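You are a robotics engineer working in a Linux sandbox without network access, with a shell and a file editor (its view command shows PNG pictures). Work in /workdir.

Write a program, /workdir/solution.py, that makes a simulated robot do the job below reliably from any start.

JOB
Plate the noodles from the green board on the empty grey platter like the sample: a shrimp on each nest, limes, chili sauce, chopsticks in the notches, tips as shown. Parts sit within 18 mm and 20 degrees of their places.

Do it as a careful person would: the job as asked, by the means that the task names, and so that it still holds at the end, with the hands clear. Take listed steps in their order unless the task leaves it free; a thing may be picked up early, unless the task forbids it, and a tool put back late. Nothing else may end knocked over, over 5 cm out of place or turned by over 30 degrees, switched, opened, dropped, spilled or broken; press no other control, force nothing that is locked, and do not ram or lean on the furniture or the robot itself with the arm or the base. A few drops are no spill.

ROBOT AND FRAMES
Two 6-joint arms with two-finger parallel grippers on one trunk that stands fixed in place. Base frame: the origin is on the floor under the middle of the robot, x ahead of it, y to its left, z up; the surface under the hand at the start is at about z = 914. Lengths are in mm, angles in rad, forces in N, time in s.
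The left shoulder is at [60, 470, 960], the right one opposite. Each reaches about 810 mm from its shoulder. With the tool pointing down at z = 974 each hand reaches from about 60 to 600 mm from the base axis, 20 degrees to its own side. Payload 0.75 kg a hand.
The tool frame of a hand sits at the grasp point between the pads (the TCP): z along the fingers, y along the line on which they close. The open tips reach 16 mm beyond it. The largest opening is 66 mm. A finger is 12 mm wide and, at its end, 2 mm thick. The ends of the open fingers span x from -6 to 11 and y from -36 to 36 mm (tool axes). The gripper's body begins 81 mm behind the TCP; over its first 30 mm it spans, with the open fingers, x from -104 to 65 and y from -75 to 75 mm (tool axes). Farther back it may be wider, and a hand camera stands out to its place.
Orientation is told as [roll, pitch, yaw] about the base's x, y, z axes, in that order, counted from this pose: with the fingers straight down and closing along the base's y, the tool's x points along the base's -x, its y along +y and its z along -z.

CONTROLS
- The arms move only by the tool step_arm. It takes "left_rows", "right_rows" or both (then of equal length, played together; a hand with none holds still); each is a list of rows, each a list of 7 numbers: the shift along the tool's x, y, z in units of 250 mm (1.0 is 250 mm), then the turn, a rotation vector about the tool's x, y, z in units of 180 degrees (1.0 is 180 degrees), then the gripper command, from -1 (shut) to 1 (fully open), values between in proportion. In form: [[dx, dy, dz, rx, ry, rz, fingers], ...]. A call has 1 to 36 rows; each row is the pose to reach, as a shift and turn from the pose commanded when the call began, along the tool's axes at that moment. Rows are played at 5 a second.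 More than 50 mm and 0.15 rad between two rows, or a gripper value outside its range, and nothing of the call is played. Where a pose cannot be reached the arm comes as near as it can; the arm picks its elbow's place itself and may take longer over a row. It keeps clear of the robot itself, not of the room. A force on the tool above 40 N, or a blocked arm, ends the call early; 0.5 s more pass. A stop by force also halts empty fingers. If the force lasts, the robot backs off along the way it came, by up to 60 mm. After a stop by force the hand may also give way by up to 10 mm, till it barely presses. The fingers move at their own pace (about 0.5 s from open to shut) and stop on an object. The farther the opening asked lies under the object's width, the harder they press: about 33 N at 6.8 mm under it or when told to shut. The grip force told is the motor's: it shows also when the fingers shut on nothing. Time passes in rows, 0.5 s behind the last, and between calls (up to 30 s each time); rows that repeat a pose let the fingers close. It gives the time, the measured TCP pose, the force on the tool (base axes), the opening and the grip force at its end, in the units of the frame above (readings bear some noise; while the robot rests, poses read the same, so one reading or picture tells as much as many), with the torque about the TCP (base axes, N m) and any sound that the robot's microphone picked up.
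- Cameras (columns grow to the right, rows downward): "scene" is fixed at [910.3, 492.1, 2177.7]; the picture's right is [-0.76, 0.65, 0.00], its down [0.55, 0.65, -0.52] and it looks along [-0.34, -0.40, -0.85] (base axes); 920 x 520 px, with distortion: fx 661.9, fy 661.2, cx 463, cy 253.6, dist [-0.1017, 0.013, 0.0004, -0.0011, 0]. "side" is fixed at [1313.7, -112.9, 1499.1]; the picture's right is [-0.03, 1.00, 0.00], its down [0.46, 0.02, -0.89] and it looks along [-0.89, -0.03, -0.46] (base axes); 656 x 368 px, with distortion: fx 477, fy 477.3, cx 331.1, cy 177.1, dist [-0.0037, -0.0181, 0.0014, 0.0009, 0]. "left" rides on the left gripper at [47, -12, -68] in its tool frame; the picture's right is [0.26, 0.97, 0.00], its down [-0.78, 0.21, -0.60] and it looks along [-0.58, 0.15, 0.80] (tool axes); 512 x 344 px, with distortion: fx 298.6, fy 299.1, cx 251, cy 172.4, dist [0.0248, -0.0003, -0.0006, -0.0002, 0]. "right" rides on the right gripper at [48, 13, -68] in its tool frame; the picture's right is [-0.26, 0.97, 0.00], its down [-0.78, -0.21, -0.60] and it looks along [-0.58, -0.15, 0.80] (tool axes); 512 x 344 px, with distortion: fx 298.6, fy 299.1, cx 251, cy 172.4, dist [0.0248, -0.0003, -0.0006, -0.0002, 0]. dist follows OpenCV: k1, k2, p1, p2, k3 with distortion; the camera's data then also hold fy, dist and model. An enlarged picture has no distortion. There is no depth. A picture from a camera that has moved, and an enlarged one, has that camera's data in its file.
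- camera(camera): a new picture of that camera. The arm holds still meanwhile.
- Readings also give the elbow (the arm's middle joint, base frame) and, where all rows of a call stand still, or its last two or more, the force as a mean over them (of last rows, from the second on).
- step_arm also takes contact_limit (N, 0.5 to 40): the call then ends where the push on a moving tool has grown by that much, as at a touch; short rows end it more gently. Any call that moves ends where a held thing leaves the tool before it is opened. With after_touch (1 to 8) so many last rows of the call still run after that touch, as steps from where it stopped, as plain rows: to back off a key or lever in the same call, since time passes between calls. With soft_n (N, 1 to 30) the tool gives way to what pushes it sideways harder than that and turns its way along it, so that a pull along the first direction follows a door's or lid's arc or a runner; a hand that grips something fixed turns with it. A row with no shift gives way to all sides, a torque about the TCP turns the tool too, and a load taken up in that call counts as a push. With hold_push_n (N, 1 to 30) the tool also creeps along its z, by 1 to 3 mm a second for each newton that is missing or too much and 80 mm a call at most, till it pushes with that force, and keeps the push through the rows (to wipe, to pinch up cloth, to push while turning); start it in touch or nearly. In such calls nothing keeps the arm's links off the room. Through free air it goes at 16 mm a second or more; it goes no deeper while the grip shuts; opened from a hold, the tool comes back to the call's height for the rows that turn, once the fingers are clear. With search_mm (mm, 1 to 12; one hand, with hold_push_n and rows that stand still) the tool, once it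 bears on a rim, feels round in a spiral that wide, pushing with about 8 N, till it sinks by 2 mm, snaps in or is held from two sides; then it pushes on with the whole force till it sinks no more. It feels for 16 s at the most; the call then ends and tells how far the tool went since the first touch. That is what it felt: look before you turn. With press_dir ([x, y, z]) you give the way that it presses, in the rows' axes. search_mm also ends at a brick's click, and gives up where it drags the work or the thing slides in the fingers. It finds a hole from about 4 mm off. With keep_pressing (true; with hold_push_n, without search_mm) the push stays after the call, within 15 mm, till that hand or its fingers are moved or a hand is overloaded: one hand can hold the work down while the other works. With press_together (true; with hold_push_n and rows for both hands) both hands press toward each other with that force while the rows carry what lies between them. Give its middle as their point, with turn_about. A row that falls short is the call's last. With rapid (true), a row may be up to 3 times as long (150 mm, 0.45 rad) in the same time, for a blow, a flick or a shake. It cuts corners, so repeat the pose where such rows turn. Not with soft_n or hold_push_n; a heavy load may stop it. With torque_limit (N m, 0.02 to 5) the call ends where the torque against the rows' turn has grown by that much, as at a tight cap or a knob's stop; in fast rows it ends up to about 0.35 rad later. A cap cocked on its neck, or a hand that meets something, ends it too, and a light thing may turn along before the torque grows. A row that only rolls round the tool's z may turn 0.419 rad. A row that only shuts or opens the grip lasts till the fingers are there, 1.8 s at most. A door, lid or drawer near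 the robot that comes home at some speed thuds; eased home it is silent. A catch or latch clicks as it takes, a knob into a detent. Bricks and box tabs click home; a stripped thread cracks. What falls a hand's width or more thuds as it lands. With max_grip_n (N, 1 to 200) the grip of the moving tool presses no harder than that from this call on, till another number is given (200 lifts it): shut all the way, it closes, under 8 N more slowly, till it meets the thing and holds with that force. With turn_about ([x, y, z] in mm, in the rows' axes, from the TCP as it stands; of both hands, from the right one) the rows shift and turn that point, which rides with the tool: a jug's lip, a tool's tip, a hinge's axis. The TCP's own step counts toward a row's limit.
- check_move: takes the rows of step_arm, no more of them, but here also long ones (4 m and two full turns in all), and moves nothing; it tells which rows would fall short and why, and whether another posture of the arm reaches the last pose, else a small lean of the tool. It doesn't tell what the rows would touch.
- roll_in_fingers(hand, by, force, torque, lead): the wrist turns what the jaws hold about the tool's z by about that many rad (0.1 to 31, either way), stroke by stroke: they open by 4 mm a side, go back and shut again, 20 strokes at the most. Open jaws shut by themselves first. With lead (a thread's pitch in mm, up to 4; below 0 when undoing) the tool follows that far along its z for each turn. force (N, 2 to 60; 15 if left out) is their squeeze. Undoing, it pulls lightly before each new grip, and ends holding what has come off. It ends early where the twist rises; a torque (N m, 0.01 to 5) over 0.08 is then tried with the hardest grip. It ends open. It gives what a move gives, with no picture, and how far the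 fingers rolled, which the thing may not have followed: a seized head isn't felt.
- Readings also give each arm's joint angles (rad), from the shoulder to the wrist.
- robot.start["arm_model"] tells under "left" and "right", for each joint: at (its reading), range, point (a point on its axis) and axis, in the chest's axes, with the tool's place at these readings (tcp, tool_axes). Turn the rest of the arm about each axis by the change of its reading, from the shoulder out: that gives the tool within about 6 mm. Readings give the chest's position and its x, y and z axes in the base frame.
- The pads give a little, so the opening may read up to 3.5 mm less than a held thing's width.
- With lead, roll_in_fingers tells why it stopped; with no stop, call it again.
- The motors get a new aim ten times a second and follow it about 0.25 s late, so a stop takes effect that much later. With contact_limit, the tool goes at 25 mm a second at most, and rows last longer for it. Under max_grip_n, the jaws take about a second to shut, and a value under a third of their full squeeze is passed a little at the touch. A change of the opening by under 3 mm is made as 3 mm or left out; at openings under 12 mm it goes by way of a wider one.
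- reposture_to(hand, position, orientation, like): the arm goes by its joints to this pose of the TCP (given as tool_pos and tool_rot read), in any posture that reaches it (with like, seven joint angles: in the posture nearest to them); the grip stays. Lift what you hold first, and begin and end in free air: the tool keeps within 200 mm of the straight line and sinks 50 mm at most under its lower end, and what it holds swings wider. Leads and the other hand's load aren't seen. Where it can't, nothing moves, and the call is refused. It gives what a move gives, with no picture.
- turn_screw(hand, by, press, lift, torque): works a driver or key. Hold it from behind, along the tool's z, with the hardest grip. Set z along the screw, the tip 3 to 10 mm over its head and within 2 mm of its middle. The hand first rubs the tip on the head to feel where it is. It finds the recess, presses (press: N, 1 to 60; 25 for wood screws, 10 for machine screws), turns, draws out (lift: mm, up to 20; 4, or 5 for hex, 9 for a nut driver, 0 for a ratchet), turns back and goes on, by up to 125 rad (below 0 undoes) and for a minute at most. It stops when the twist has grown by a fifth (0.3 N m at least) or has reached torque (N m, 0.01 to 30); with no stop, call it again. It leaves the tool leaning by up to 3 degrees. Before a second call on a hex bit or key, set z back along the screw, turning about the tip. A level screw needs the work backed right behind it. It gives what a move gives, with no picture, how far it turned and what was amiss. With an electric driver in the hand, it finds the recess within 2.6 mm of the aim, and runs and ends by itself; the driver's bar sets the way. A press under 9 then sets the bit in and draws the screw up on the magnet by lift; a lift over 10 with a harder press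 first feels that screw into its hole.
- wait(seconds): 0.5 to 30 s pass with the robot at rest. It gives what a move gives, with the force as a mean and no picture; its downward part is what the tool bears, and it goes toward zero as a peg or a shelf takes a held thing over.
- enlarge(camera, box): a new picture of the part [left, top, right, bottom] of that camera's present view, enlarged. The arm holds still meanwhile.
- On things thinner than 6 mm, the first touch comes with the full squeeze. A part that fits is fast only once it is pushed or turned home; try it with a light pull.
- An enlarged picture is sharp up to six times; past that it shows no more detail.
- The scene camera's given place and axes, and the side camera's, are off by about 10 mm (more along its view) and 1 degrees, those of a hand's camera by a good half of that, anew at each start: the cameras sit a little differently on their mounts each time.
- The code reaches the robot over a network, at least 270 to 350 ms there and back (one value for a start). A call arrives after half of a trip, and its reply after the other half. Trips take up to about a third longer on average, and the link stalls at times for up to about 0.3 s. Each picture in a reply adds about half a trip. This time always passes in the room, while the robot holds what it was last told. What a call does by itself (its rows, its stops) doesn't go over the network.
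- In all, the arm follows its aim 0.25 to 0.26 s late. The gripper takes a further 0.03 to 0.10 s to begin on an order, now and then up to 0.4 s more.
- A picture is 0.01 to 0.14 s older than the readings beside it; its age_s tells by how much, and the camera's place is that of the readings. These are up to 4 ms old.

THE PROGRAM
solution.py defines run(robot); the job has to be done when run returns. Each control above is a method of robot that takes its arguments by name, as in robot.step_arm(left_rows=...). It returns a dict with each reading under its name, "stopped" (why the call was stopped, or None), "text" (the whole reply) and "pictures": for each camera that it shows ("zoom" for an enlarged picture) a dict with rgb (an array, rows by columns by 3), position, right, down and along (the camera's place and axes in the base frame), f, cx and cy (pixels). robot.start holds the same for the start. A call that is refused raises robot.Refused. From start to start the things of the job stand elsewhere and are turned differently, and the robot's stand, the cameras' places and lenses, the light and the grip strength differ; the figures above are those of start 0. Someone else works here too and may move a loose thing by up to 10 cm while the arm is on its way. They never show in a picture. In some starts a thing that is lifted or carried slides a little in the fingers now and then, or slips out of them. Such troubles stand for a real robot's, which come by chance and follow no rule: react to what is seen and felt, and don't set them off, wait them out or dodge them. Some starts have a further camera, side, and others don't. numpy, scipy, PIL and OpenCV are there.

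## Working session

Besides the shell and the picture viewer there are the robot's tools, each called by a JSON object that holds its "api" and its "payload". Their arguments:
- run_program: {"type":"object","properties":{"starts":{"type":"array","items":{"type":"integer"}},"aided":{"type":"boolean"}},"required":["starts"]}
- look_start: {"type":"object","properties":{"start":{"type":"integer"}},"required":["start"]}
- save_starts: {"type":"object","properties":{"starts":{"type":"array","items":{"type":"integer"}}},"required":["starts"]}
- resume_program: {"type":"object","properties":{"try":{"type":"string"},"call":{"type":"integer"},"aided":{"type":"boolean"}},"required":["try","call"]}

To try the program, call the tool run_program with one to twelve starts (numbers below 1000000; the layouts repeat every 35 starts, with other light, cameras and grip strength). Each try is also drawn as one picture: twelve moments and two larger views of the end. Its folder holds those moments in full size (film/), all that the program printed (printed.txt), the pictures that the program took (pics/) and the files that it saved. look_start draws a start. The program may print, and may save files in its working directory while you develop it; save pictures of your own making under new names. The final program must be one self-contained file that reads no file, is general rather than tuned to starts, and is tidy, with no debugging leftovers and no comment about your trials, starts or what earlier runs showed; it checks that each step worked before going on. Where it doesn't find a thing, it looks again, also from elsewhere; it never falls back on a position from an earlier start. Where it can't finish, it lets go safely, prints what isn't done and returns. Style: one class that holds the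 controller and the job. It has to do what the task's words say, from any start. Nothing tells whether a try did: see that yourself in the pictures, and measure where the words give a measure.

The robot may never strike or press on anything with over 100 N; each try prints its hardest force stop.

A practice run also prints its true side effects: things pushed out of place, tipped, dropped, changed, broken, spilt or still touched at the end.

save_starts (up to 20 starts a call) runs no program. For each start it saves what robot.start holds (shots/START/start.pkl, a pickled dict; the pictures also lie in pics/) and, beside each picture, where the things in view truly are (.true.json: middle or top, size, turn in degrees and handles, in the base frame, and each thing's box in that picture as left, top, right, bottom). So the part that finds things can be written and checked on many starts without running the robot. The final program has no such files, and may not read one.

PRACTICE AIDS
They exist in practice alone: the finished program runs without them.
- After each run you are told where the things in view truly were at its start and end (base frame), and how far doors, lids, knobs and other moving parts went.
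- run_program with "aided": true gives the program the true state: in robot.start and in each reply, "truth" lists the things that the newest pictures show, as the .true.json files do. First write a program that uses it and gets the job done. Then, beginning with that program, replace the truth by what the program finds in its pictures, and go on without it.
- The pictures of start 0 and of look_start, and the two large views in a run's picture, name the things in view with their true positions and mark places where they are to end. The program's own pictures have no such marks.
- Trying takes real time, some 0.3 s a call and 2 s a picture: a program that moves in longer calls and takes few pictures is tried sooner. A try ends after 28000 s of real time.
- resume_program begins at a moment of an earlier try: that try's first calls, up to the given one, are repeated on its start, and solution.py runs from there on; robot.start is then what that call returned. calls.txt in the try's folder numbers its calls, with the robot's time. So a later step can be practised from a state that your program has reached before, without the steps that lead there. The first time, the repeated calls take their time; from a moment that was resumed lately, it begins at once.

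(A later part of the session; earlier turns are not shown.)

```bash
    """The height map with these things standing on it."""
    heights = heights.copy()
    for thing in things:
        for piece in KINDS[thing.kind].shape.pieces:
            points = transform(thing.pose, piece)
            hull = cv2.convexHull(np.round(points[:, :2] - MAP_ORIGIN).astype(np.int32))
            mask = cv2.fillConvexPoly(np.zeros(heights.shape, np.uint8), hull, 1) > 0
            heights[mask] = np.maximum(heights[mask], points[:, 2].max())
    return heights


def from_above(view, image, height, step):
    """A picture laid on the map at a height (one number, or a map with that step)."""
    spots = grid(np.arange(0, MAP_SIZE[1], step), np.arange(0, MAP_SIZE[0], step))[:, ::-1] + MAP_ORIGIN
    spots = spots.reshape(-1, len(range(0, MAP_SIZE[0], step)), 2)
    points = np.dstack([spots, np.broadcast_to(height, spots.shape[:2])])
    return lookup(image, project(view, transform(inverse(view.pose), points))), spots
E
cat > b_see.py <<'E'


# The calibration is one vector. Each entry: its prior deviations.
CALIBRATION = {
    'scene': (12, 12, 20, 0.018, 0.018, 0.018),
    'platter': (25, 25, 0.08), 'board': (25, 25, 0.08),
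    **{(hand, 'joints'): (0.012, 0.004, 0.005, 0.045, 0.035, 0.05) for hand in SIDE},
    **{(hand, 'base'): (5, 4, 1) for hand in SIDE},
    **{(hand, 'tool'): (0.8, 0.5, 0.5) for hand in SIDE},
    **{(hand, 'eye'): (4, 4, 7, 0.006, 0.006, 0.006) for hand in SIDE},
    'shake': (0.4, 0.4, 0.4, 0.002, 0.002, 0.002),
}
SLOT = {name: slice(end - len(CALIBRATION[name]), end)
        for name, end in zip(CALIBRATION, np.cumsum([len(entry) for entry in CALIBRATION.values()]))}
POSE_SPREAD = np.diag(np.square([2, 2, 2, 0.07, 0.07, 0.07]))


class Plater:
    """The controller and the job."""

    def __init__(self, robot):
        self.robot, self.readings, self.rng = robot, robot.start, np.random.default_rng(0)
        self.spread = np.diag(np.concatenate(list(CALIBRATION.values())) ** 2.0)
        self.state = np.zeros(len(self.spread))
        self.white = {camera: np.array([0.2, 0.35, 5.0]) for camera in ('scene', *SIDE)}
        self.mount = {hand: inverse(self.read_tool(hand)) @ develop(robot.start['pictures'][hand], self.white[hand]).told
                      for hand in SIDE}
        self.aim = {hand: joints_of(hand, self.read_tool(hand)) for hand in SIDE}
        self.grip = {hand: 1.0 for hand in SIDE}
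        self.things, self.held, self.notch_vote, self.ground = [], None, 0.0, None

    # -------------------------------------------------------------------------------------- where things are

    def read_tool(self, hand):
        axes = Rotation.from_euler('xyz', self.readings[hand + '_tool_rot']).as_matrix() @ DOWN
        return pose(axes, self.readings[hand + '_tool_pos'])

    def true_tool(self, hand, joints, state):
        tool = tool_of(hand, joints + state[..., SLOT[hand, 'joints']]) @ pose(position=state[..., SLOT[hand, 'tool']])
        return shifted(tool, state[..., SLOT[hand, 'base']])

    def tool(self, hand):
        """Where the tool truly is."""
        return self.true_tool(hand, joints_of(hand, self.read_tool(hand)), self.state)

    def joints_for(self, hand, tool):
        """The joint readings at which the tool is truly at this pose."""
        tool = shifted(tool, -self.state[SLOT[hand, 'base']]) @ pose(position=-self.state[SLOT[hand, 'tool']])
        return joints_of(hand, tool) - self.state[SLOT[hand, 'joints']]

    def eye(self, hand, state):
        return self.mount[hand] @ twist(state[..., SLOT[hand, 'eye']])

    def camera(self, view, state):
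        if view.name == 'scene':
            steady = view.told @ twist(state[..., SLOT['scene']])
        else:
            joints = joints_of(view.name, view.told @ inverse(self.mount[view.name]))
            steady = self.true_tool(view.name, joints, state) @ self.eye(view.name, state)
        return steady @ twist(state[..., SLOT['shake']])

    def tray(self, name, state=None):
        place = (self.state if state is None else state)[..., SLOT[name]]
        return pose(about(Z, place[..., 2]), place * (1, 1, 0) + COUNTER * Z)

    def fingers(self, hand):
        """The poses of the two fingers in the tool's frame; one is the other's mirror image."""
        finger = pose(position=self.readings[hand + '_gripper_width'] / 2 * Y)
        return [finger, np.diag([1.0, -1.0, 1.0, 1.0]) @ finger]

    def forget(self, name, value=0.0):
        slot = SLOT[name]
        self.state[slot], self.spread[slot], self.spread[:, slot] = value, 0, 0
        self.spread[slot, slot] = np.diag(np.square(CALIBRATION[name]))

    def map_ground(self):
        self.ground = np.full(MAP_SIZE[::-1], COUNTER, np.float32)
        for name, heights in RELIEFS.items():
            back = 2 * (inverse(self.tray(name)) @ pose(position=np.append(MAP_ORIGIN, 0)))[:2, [0, 1, 3]]
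            back[:, 2] += np.array(heights.shape[::-1]) // 2
            laid = cv2.warpAffine(heights, back, MAP_SIZE, flags=cv2.INTER_NEAREST | cv2.WARP_INVERSE_MAP)
            self.ground = np.maximum(self.ground, COUNTER + laid)

    def support(self, kind):
        """The height map that a part of this kind can lie on."""
        return with_things(self.ground, [thing for thing in self.things if kind == 'shrimp' and thing.kind == 'nest'])

    # -------------------------------------------------------------------------------------- seeing

    def picture(self, camera, points=None):
        """A new view; of the scene camera enlarged so that it just shows these points."""
        if points is None:
            picture = self.robot.camera(camera=camera)['pictures'][camera]
        else:
            lens = self.robot.start['pictures'][camera]
            seen = transform(inverse(self.scene_pose), points)
            flat = seen[:, :2] / seen[:, 2:]
            pixels = flat * (1 + lens['dist'][0] * (flat ** 2).sum(1, keepdims=True)) * lens['f'] + (lens['cx'], lens['cy'])
            whole = np.array(lens['rgb'].shape[1::-1])
            size = whole * np.clip((np.ptp(pixels, axis=0) / whole).max(), 1 / 6, 1)
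            corner = np.clip((pixels.min(0) + pixels.max(0) - size) / 2, 0, whole - size)
            picture = self.robot.enlarge(camera=camera, box=[int(v) for v in (*corner, *(corner + size))])['pictures']['zoom']
        view = develop(picture, self.white[camera])
        view.name, self.white[camera] = camera, view.white
        self.forget('shake')
        view.pose, view.frame = self.camera(view, self.state), view.hidden
        if camera in SIDE:
            self.hide_fingers(view)
        return view

    def hide_fingers(self, view):
        view.hidden = view.frame.copy()
        for finger in self.fingers(view.name):
            view.hidden |= silhouette(view, FINGER, inverse(self.eye(view.name, self.state)) @ finger, 4)

    def fit_fingers(self, view, reaches):
        """Find the place of a hand's camera on the hand."""
        view.hidden, fingers = view.frame, self.fingers(view.name)
        sights = [Record(shape=FINGER, evidence=view.chance['robot'], hidden=view.frame, spacing=1)] * 2
        mirrored = solid([FINGER.pieces[0] * (1, -1, 1)], 20)
        sights[1] = Record(**{**vars(sights[0]), 'shape': mirrored})
        places = [pose(position=finger[:3, 3]) for finger in fingers]
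        state, spread, shares = fit_outlines(
            view, sights, lambda state: [inverse(self.eye(view.name, state)) @ place for place in places],
            self.state, self.spread, reaches)
        if shares.min() > 0.5:
            self.state, self.spread = state, spread
        self.hide_fingers(view)
        return shares.min() > 0.5

    def find_trays(self, view, names):
        """Find trays anew, as rectangles of their colour and size. The sample's platter is the less empty one."""
        for name in names:
            chance, spots = from_above(view, view.chance[name], COUNTER + 12, 2)
            mask = ((chance > 0.5) & (spots[..., 0] > 265)).astype(np.uint8)
            count, labels = cv2.connectedComponents(cv2.morphologyEx(mask, cv2.MORPH_OPEN, np.ones((3, 3), np.uint8)))
            best = None
            for label in range(1, count):
                inside = spots[labels == label].astype(np.float32)
                middle, size, angle = cv2.minAreaRect(inside)
                if np.abs(np.array(sorted(size)[::-1]) - TRAY_SIZE[name]).max() < 45 and len(inside) > (best or (0,))[0]:
                    best = len(inside), (*middle, np.radians(angle + 90 * (size[0] < size[1])))
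            if best is None:
                return False
            old = self.state[SLOT[name]][2]
            self.forget(name, (*best[1][:2], old + wrapped(2 * (best[1][2] - old)) / 2))
        self.map_ground()
        return True

    def cover(self, view, things, margin=3):
        hidden = view.hidden.copy()
        for thing in things:
            hidden |= silhouette(view, KINDS[thing.kind].shape, inverse(view.pose) @ thing.pose, margin)
        return hidden

    def fit_trays(self, view, reaches, names=tuple(TRAYS)):
        """Refine the calibration on the trays' outlines. Gives the trays that are not where they were thought to be."""
        hidden, sights = self.cover(view, self.things + [self.held] * bool(self.held)), []
        for name in names:
            purity = np.exp(-0.5 * ((view.colour[..., :2] - np.float32(SURFACES[name][:2])) ** 2).sum(-1) / 0.08 ** 2)
            sights.append(Record(shape=TRAYS[name], evidence=purity, hidden=hidden, spacing=4))
        state, spread, shares = fit_outlines(
            view, sights, lambda state: [inverse(self.camera(view, state)) @ self.tray(name, state) for name in names],
            self.state, self.spread, reaches)
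        view.shares = dict(zip(names, shares))
        wrong = [name for name, share in zip(names, shares) if share < 0.4]
        if wrong:
            others = [name for name in names if name not in wrong]
            return wrong + (self.fit_trays(view, reaches, others) if others else [])
        self.state, self.spread = state, spread
        view.pose = self.camera(view, state)
        self.map_ground()
        return []

    def weigh_notches(self, view):
        """Add to the vote on which end of the platter has the notches: there the rim's brightness varies."""
        rims = np.array([grid(end * np.arange(96, 147), side * np.array([80.5, 82, 83.5]), (17,))
                         for end in (1, -1) for side in (1, -1)])
        pixels = project(view, transform(inverse(view.pose) @ self.tray('platter'), rims))
        if not lookup(self.cover(view, self.things).view(np.uint8), pixels, cv2.INTER_NEAREST).any():
            light = lookup(view.colour, pixels)[..., 2].reshape(2, 2, -1, 3)
            variation = np.abs(light[:, :, 3:] - light[:, :, :-3]).mean((1, 2, 3))
            self.notch_vote += np.log(variation[0] / variation[1])

    def judge(self, view, kind, hidden, near):
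        """A function that lays poses of a part down and tells how well they match the picture."""
        evidence, heights, back = evidence_for(view, kind, hidden), self.support(kind), inverse(view.pose)
        area = agreement(view, kind, evidence, back @ near)[1].mean() * (1 - NEUTRAL)

        def judge(poses):
            poses = lowered(KINDS[kind].shape, poses, heights)
            rise = poses[..., 2, 3] - near[..., 2, 3].mean()
            return poses, agreement(view, kind, evidence, back @ poses)[0] / area - 0.015 * rise
        return judge

    def quality(self, view, thing, hidden):
        """The share of a thing that is in view, and how well that share matches (1 is best)."""
        placed = inverse(view.pose) @ thing.pose
        evidence = evidence_for(view, thing.kind, hidden)
        match, area = agreement(view, thing.kind, evidence, placed)
        evidence[~hidden] = NEUTRAL + 1
        visible = agreement(view, thing.kind, evidence, placed)[0]
        return visible / area, match / max(visible, 1e-6) / (1 - NEUTRAL)

    def polish(self, view, thing, hidden):
        """Fit a thing's outline, with what was known of its pose as the prior."""
        kind, placed = KINDS[thing.kind], inverse(view.pose) @ thing.pose
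        evidence = np.minimum(evidence_for(view, thing.kind, view.frame).max(-1), 1)
        sight = Record(shape=kind.shape, evidence=evidence, hidden=hidden, spacing=2)
        step, spread, shares = fit_outlines(view, [sight], lambda step: [placed @ twist(step)], np.zeros(6),
                                            thing.spread, (3, 3, 2, 2, 1.5, 1.2))
        thing.edge = shares[0]
        if shares[0] > 0.35:
            thing.pose, thing.spread = thing.pose @ twist(step), spread + POSE_SPREAD / 40

    def in_front(self, view, thing):
        distance = [np.linalg.norm(other.pose[:3, 3] - view.pose[:3, 3]) - 2 * other.pose[2, 3]
                    for other in (thing, *self.things)]
        nearer = [other for other, d in zip(self.things, distance[1:]) if d < distance[0] and other is not thing]
        return nearer + [self.held] * bool(self.held)

    def seat(self, thing):
        """Give a newly found thing its prior: sure in height and tilt where it lies flat."""
        flat = lean(thing.pose) < 0.12
        if flat:
            level = pose(about(Z, heading(thing.pose)), thing.pose[:3, 3])
            thing.pose = lowered(KINDS[thing.kind].shape, level, self.support(thing.kind))
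        thing.spread = POSE_SPREAD * (np.array([1, 1, 0.1, 0.2, 0.2, 1]) if flat else 2)

    def track(self, view):
        """Refine the things that this view shows, and drop those that are no longer there."""
        for thing in list(self.things):
            hidden = self.cover(view, self.in_front(view, thing))
            visible, match = self.quality(view, thing, hidden)
            if visible < 0.35 or np.linalg.norm(thing.pose[:3, 3] - view.pose[:3, 3]) > view.f / 0.8:
                continue
            judge = self.judge(view, thing.kind, hidden, thing.pose)
            found, value = climb(judge, thing.pose[None], np.array([4, 4, 0, 0.12, 0.12, 0.15]), 7, self.rng)
            moved = Record(kind=thing.kind, pose=found)
            new_visible, new_match = self.quality(view, moved, hidden)
            if new_match * new_visible > match * visible + 0.08:
                thing.pose, match = found, new_match
                self.seat(thing)
            thing.match = match
            if match < 0.55:
                self.things.remove(thing)
            else:
                self.polish(view, thing, hidden)
                thing.view = view if visible > 0.5 else thing.view

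    def detect(self, view):
        """Look for the parts that are not known yet."""
        for name, kind in KINDS.items():
            for attempt in range(kind.count + 2):
                if sum(thing.kind == name for thing in self.things + [self.held] * bool(self.held)) == kind.count:
                    break
                others = [thing for thing in self.things if not (name == 'shrimp' and thing.kind == 'nest')]
                hidden = self.cover(view, others + [self.held] * bool(self.held), 1)
                if attempt == 0:
                    guesses = self.guesses(view, name, hidden)
                starts = next(guesses, None)
                if starts is None:
                    break
                judge = self.judge(view, name, hidden, starts)
                found = climb(judge, starts, np.array([5, 5, 0, 0.25, 0.25, 0.3 if name != 'stick' else 0.04]), 12, self.rng)[0]
                thing = Record(kind=name, pose=found, view=view)
                visible, thing.match = self.quality(view, thing, hidden)
                if visible > 0.5 and thing.match > 0.7:
                    self.seat(thing)
                    self.polish(view, thing, self.cover(view, self.in_front(view, thing)))
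                    self.things.append(thing)

    def guesses(self, view, name, hidden):
        """Yield groups of starting poses, one for each likely place of a part, from its outline as seen from above."""
        kind, heights = KINDS[name], self.support(name)[::2, ::2]
        evidence = evidence_for(view, name, hidden)[..., 0] * ~hidden
        if name == 'shrimp':
            evidence += view.chance['red'] * ~hidden
        elif name != 'stick':
            evidence = evidence_for(view, name, hidden).max(-1) * ~hidden
        above, spots = from_above(view, evidence, heights + kind.half, 2)
        above[self.out_of_bounds(spots)] = 0
        above[np.linalg.norm(spots - view.pose[:2, 3], axis=-1) > view.f / 0.6] = 0
        angles, size = np.linspace(0, 2 * np.pi, 90 if name == 'stick' else 1, endpoint=False), 57 if name == 'stick' else 16
        responses = []
        for angle in angles:
            points = kind.shape.points[kind.shape.parts == 0] if name == 'stick' else kind.shape.points
            template = np.zeros((2 * size + 1,) * 2, np.float32)
            hull = cv2.convexHull(np.round((points @ about(Z, angle).T)[:, :2] / 2 + size).astype(np.int32))
            cv2.fillConvexPoly(template, hull, 1)
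            responses.append(cv2.filter2D(above, -1, template / template.sum(), borderType=cv2.BORDER_CONSTANT))
        response, angle_at = np.max(responses, 0), angles[np.argmax(responses, 0)]
        while response.max() > 0.3:
            at = np.unravel_index(response.argmax(), response.shape)
            spot, angle = np.append(spots[at], heights[at] + kind.half), angle_at[at]
            local = (spots - spots[at]) @ about(Z, angle)[:2, :2]
            response[np.linalg.norm(local / ((12, 130) if name == 'stick' else 36), axis=-1) < 1] = 0
            if name == 'stick':
                yield pose(about(Z, np.array([angle, angle + np.pi])), spot - np.outer((0, 50), about(Z, angle)[:, 1]))
            else:
                yield pose(about(Z, np.linspace(0, 2 * np.pi, 2 if kind.round else 8, endpoint=False)), spot)

    def out_of_bounds(self, spots):
        """Spots that belong to the sample, the stove or the robot."""
        platter = np.abs(transform(inverse(self.tray('platter')), np.dstack([spots, spots[..., :1]]))[..., :2])
        beyond = spots[..., 1] < self.tray('platter')[1, 3] - 130
        return (spots[..., 0] < 262) | (spots[..., 0] > 690) | beyond & (platter > (175, 100)).any(-1)

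    def observe(self, view, reaches=(3, 2, 1.5)):
        wrong = self.fit_trays(view, reaches)
        self.track(view)
        self.detect(view)
        return wrong
E
cat > ../dev/mk.sh <<'E'
#!/bin/bash
cd /workdir/src; cat a_base.py b_see.py $(ls [c-z]_*.py 2>/dev/null) > ../dev/sol.py
E
chmod +x ../dev/mk.sh; ../dev/mk.sh; cd ../dev; cat > t1.py <<'E'
import sys,time,pickle; t0=time.time()
from sol import *; import data; from mont import mont
print('import',time.time()-t0,{k:(len(v.shape.points),len(v.shape.skin)) for k,v in KINDS.items()},len(FINGER.skin))
np.set_printoptions(linewidth=220,suppress=True,precision=1)
PAR,BA=pickle.load(open('b1.pkl','rb')); MAPK={'nest':'nest','shrimp':'shrimp','wedge':'lime','dish':'dish','chop':'stick'}
def draw(P,view,rgb):
    im=np.clip(np.exp(np.dstack([2*view.colour[...,2]-view.colour[...,1],2*view.colour[...,2],2*view.colour[...,2]+view.colour[...,0]]))*[105,148,182],0,255).astype(np.uint8)
    for sh,T in [(KINDS[t.kind].shape,t.pose) for t in P.things+[P.held]*bool(P.held)]+[(TRAYS[n],P.tray(n)) for n in TRAYS]:
        pl=inverse(view.pose)@T; X,n=outline(view,sh,pl,view.hidden,2.5)
        for u in project(view,transform(pl,X)): cv2.circle(im,tuple(np.round(u*8).astype(int)),6,(255,0,255),-1,cv2.LINE_AA,3)
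    return im
if __name__=='__main__':
 for s in map(int,sys.argv[1:]):
    L,E=data.load(f'/workdir/runs/006_start{s}'); start=dict(L[0][2]); start['pictures']={c:dict(p,rgb=np.zeros((520,920,3) if c=='scene' else (344,512,3),np.uint8)) for c,p in start['pictures'].items()}
    R=Record(start=start); P=Plater(R); ims=[]
    def get(e):
        R.camera=lambda camera:{'pictures':{camera:data.pic(e)}}; P.readings={**start,**e['state']}; v=P.picture(e['cam']); return v
    def report(tag):
        var=BA[s]; G=P.tray('board')@inverse(var['board'].T); G=G if abs(heading(G))<1 else P.tray('board')@pose(about(Z,np.pi))@inverse(var['board'].T); o=[]
        for k,t in var.items():
            if getattr(t,'shape','') in MAPK:
                kind=MAPK[t.shape]; T=G@t.T@pose(position=KINDS[kind].half*Z); c=[x for x in P.things if x.kind==kind]; x=min(c,key=lambda x:np.linalg.norm(x.pose[:3,3]-T[:3,3])) if c else None
                if x is None or np.linalg.norm(x.pose[:3,3]-T[:3,3])>25: o.append(kind+':MISS'); continue
                a=np.degrees(np.arccos(np.clip(x.pose[:3,2]@T[:3,2],-1,1))) if KINDS[kind].round else np.degrees(np.linalg.norm(difference(T,x.pose)[3:]))
                o.append(f"{kind[:2]}{'*' if t.tilted else ''} {np.linalg.norm(x.pose[:3,3]-T[:3,3]):.1f}/{a:.0f} m{x.match:.2f} e{x.edge:.2f}")
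        print(s,tag,len(P.things),' | '.join(o))
    t0=time.time(); v=get(E[0]); ok=P.find_trays(v,TRAYS); w=P.fit_trays(v,(20,15,10,6,4)); t1=time.time()
    for e in E[1:3]:
        v=get(e); w=P.observe(v,(8,6,4,3,2,1.5)); P.weigh_notches(v); ims.append(draw(P,v,0))
    print(s,ok,w,v.shares,'vote',round(P.notch_vote,2),'platter yaw err',np.degrees(wrapped(heading(P.tray('platter'))-heading(BA[s]['platter'].T))).round(1),'time',round(t1-t0,1),round(time.time()-t1,1)); report('scene')
    if ((P.things[-1].pose[:3,3]-P.tray('board')[:3,3])@P.tray('board')[:3,1]>0): P.state[SLOT['board']][2]+=np.pi; P.map_ground()
    for h in SIDE:
        H=[e for e in E if e['cam']==h and not e['zoom']]; v=get(H[0]); ok=P.fit_fingers(v,(14,10,8,6,4,2,1,.7)); sh=[]; t1=time.time()
        for i,e in enumerate(H[1:]):
            v=get(e)
            if i<5: w=P.fit_trays(v,(25,20,15,10,7,5,3,2,1.5))
            else: w=P.observe(v)
            sh.append(''.join(f'{k[0]}{x*10:.0f}' for k,x in v.shares.items() if x==x)+'!'*len(w))
            if i in(5,7,9): ims.append(draw(P,v,0))
        print('  ',h,ok,np.degrees(P.state[SLOT[h,'joints']]),P.state[SLOT[h,'base']],P.state[SLOT[h,'eye']][:3],' '.join(sh),round(time.time()-t1,1))
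    report('hands'); cv2.imwrite(f't1_{s}.png',np.vstack([mont(ims[:2],2,768),mont(ims[2:],3)]))
E
python t1.py 0 7
```

```text
import 0.7233278751373291 {'nest': (485, 653), 'shrimp': (449, 956), 'lime': (394, 474), 'dish': (375, 487), 'stick': (644, 656)} 334
0 True [] {'platter': np.float64(0.948051948051948), 'board': np.float64(1.0)} vote 2.96 platter yaw err -0.1 time 0.2 4.8
0 scene 11 ne 9.1/0 m0.95 e1.00 | ne 9.5/0 m0.97 e0.99 | ne 0.4/0 m0.86 e1.00 | sh 9.8/8 m0.99 e0.72 | sh 1.0/8 m0.98 e0.64 | sh 8.8/8 m1.03 e0.92 | li 1.4/1 m0.73 e0.94 | li* 9.2/4 m0.88 e0.97 | di 0.2/1 m0.90 e0.91 | st 9.0/2 m0.91 e1.00 | st 9.2/3 m0.89 e1.00
   left True [ 0.1 -0.1  0.2 -0.2 -0.5 -0.1] [-2.   1.   0.4] [ 2.9 -1.3  3.3] p9b9 b9 p9b9 p9b9 p10b10 b9 b9 b9 p10b10 b10 p6 p9 p10 p9 1.9
   right True [-0.1 -0.1  0.   0.1 -0.4  0.2] [-0.3 -0.7  0.1] [ 3.6  3.6 -4.1] p10 p9b5 p9 p10! p7b6 p10 p9b6 p10b9 p10b7 p8b7 p9b8 p10b4 p9 p9! 2.1
0 hands 11 ne 1.7/3 m0.92 e0.91 | ne 1.2/2 m0.97 e0.94 | ne 1.3/1 m0.89 e0.92 | sh 2.4/1 m0.84 e0.68 | sh 6.4/10 m0.99 e0.45 | sh 1.6/2 m0.92 e0.96 | li 1.5/2 m0.94 e0.94 | li* 1.9/7 m0.96 e0.90 | di 1.4/1 m0.93 e0.86 | st 4.2/16 m0.94 e1.00 | st 10.8/3 m0.89 e1.00
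7 True [] {'platter': np.float64(0.9508928571428571), 'board': np.float64(0.9682539682539683)} vote 2.56 platter yaw err 0.2 time 0.2 4.7
7 scene 11 ne 1.2/0 m0.93 e0.94 | ne 10.2/22 m0.86 e0.74 | ne* 3.3/38 m0.84 e0.96 | sh 0.9/2 m1.02 e0.69 | sh 2.7/5 m1.05 e0.71 | sh* 2.1/27 m0.96 e0.83 | li 0.4/2 m0.95 e0.97 | li 0.6/0 m0.92 e0.95 | di* 4.4/2 m0.87 e0.86 | st 21.8/7 m0.93 e0.98 | st 22.7/23 m0.91 e0.98
   left True [-0.  -0.1 -0.1 -0.1 -0.4  3.1] [ 0.2 -1.1 -0. ] [-1.2  2.8 -0.6] b4 p9! b9 b7 p9b8 b9 b9 p8b8 p9b10 p8b9 ! p9 p7 p9 1.9
   right True [ 0.5  0.1  0.1 -2.4 -0.3  1. ] [-0.7 -1.7 -0.1] [-2.8  1.8  2. ] p9b8 p8b4 p10b8 p9b8 p9! p10 p10b10 p10b9 p9 p9! p9 p10 p8! p9b6 1.7
7 hands 11 ne 0.5/1 m0.92 e0.91 | ne 1.1/2 m0.95 e0.92 | ne* 2.6/39 m0.92 e0.63 | sh 14.4/1 m1.02 e0.69 | sh 6.1/3 m0.99 e0.73 | sh* 2.4/33 m0.78 e0.83 | li 1.1/3 m0.89 e0.96 | li 1.0/3 m0.92 e0.78 | di* 1.5/3 m0.87 e0.79 | st 5.9/24 m0.84 e0.99 | st 19.5/23 m0.91 e0.98
```

```bash
cd /workdir; ls; ls src dev runs shots | head -150; wc -l src/*
```

```text
dev
pics
runs
shots
solution.py
src
start0
dev:
__pycache__
a.png
b.png
b1.pkl
b1.py
b2.py
c.png
c1.pkl
c1.py
c2.pkl
c2.py
c3.py
c4.py
d.png
data.py
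f1.pkl
f1.py
f2.py
feat.py
j1.py
j2.py
j3.py
kin.py
m1.pkl
m1.py
m2.py
m3.py
m4.pkl
m4.py
m5.py
m6.pkl
m6.py
m7.py
m8.py
m8_0.pkl
m8_0.png
m8_12.pkl
m8_12.png
m8_20.pkl
m8_20.png
m8_28.pkl
m8_28.png
m8_3.pkl
m8_3.png
m8_31.pkl
m8_31.png
m8_7.pkl
m8_7.png
m8_9.pkl
m8_9.png
m9.py
mk.sh
mont.py
o0.txt
o1.txt
rec.py
s1.py
s2.py
s3.py
s4.py
sc0.png
sc12.png
sc18.png
sc24.png
sc30.png
sc6.png
shapes0.py
sol.py
t1.py
t1_0.png
t1_7.png
v0.py

runs:
003_start3
004_start3
005_start1
006_start0
006_start12
006_start20
006_start28
006_start3
006_start31
006_start7
006_start9
007_start0
007_start12
007_start9
008_start40
008_start41
008_start42

shots:
0
1
10
11
12
13
14
15
16
17
18
19
2
20
21
22
23
24
25
26
27
28
29
3
30
31
32
33
34
35
36
37
38
39
4
5
6
7
8
9

src:
a_base.py
b_see.py
  460 src/a_base.py
  313 src/b_see.py
  773 total
```

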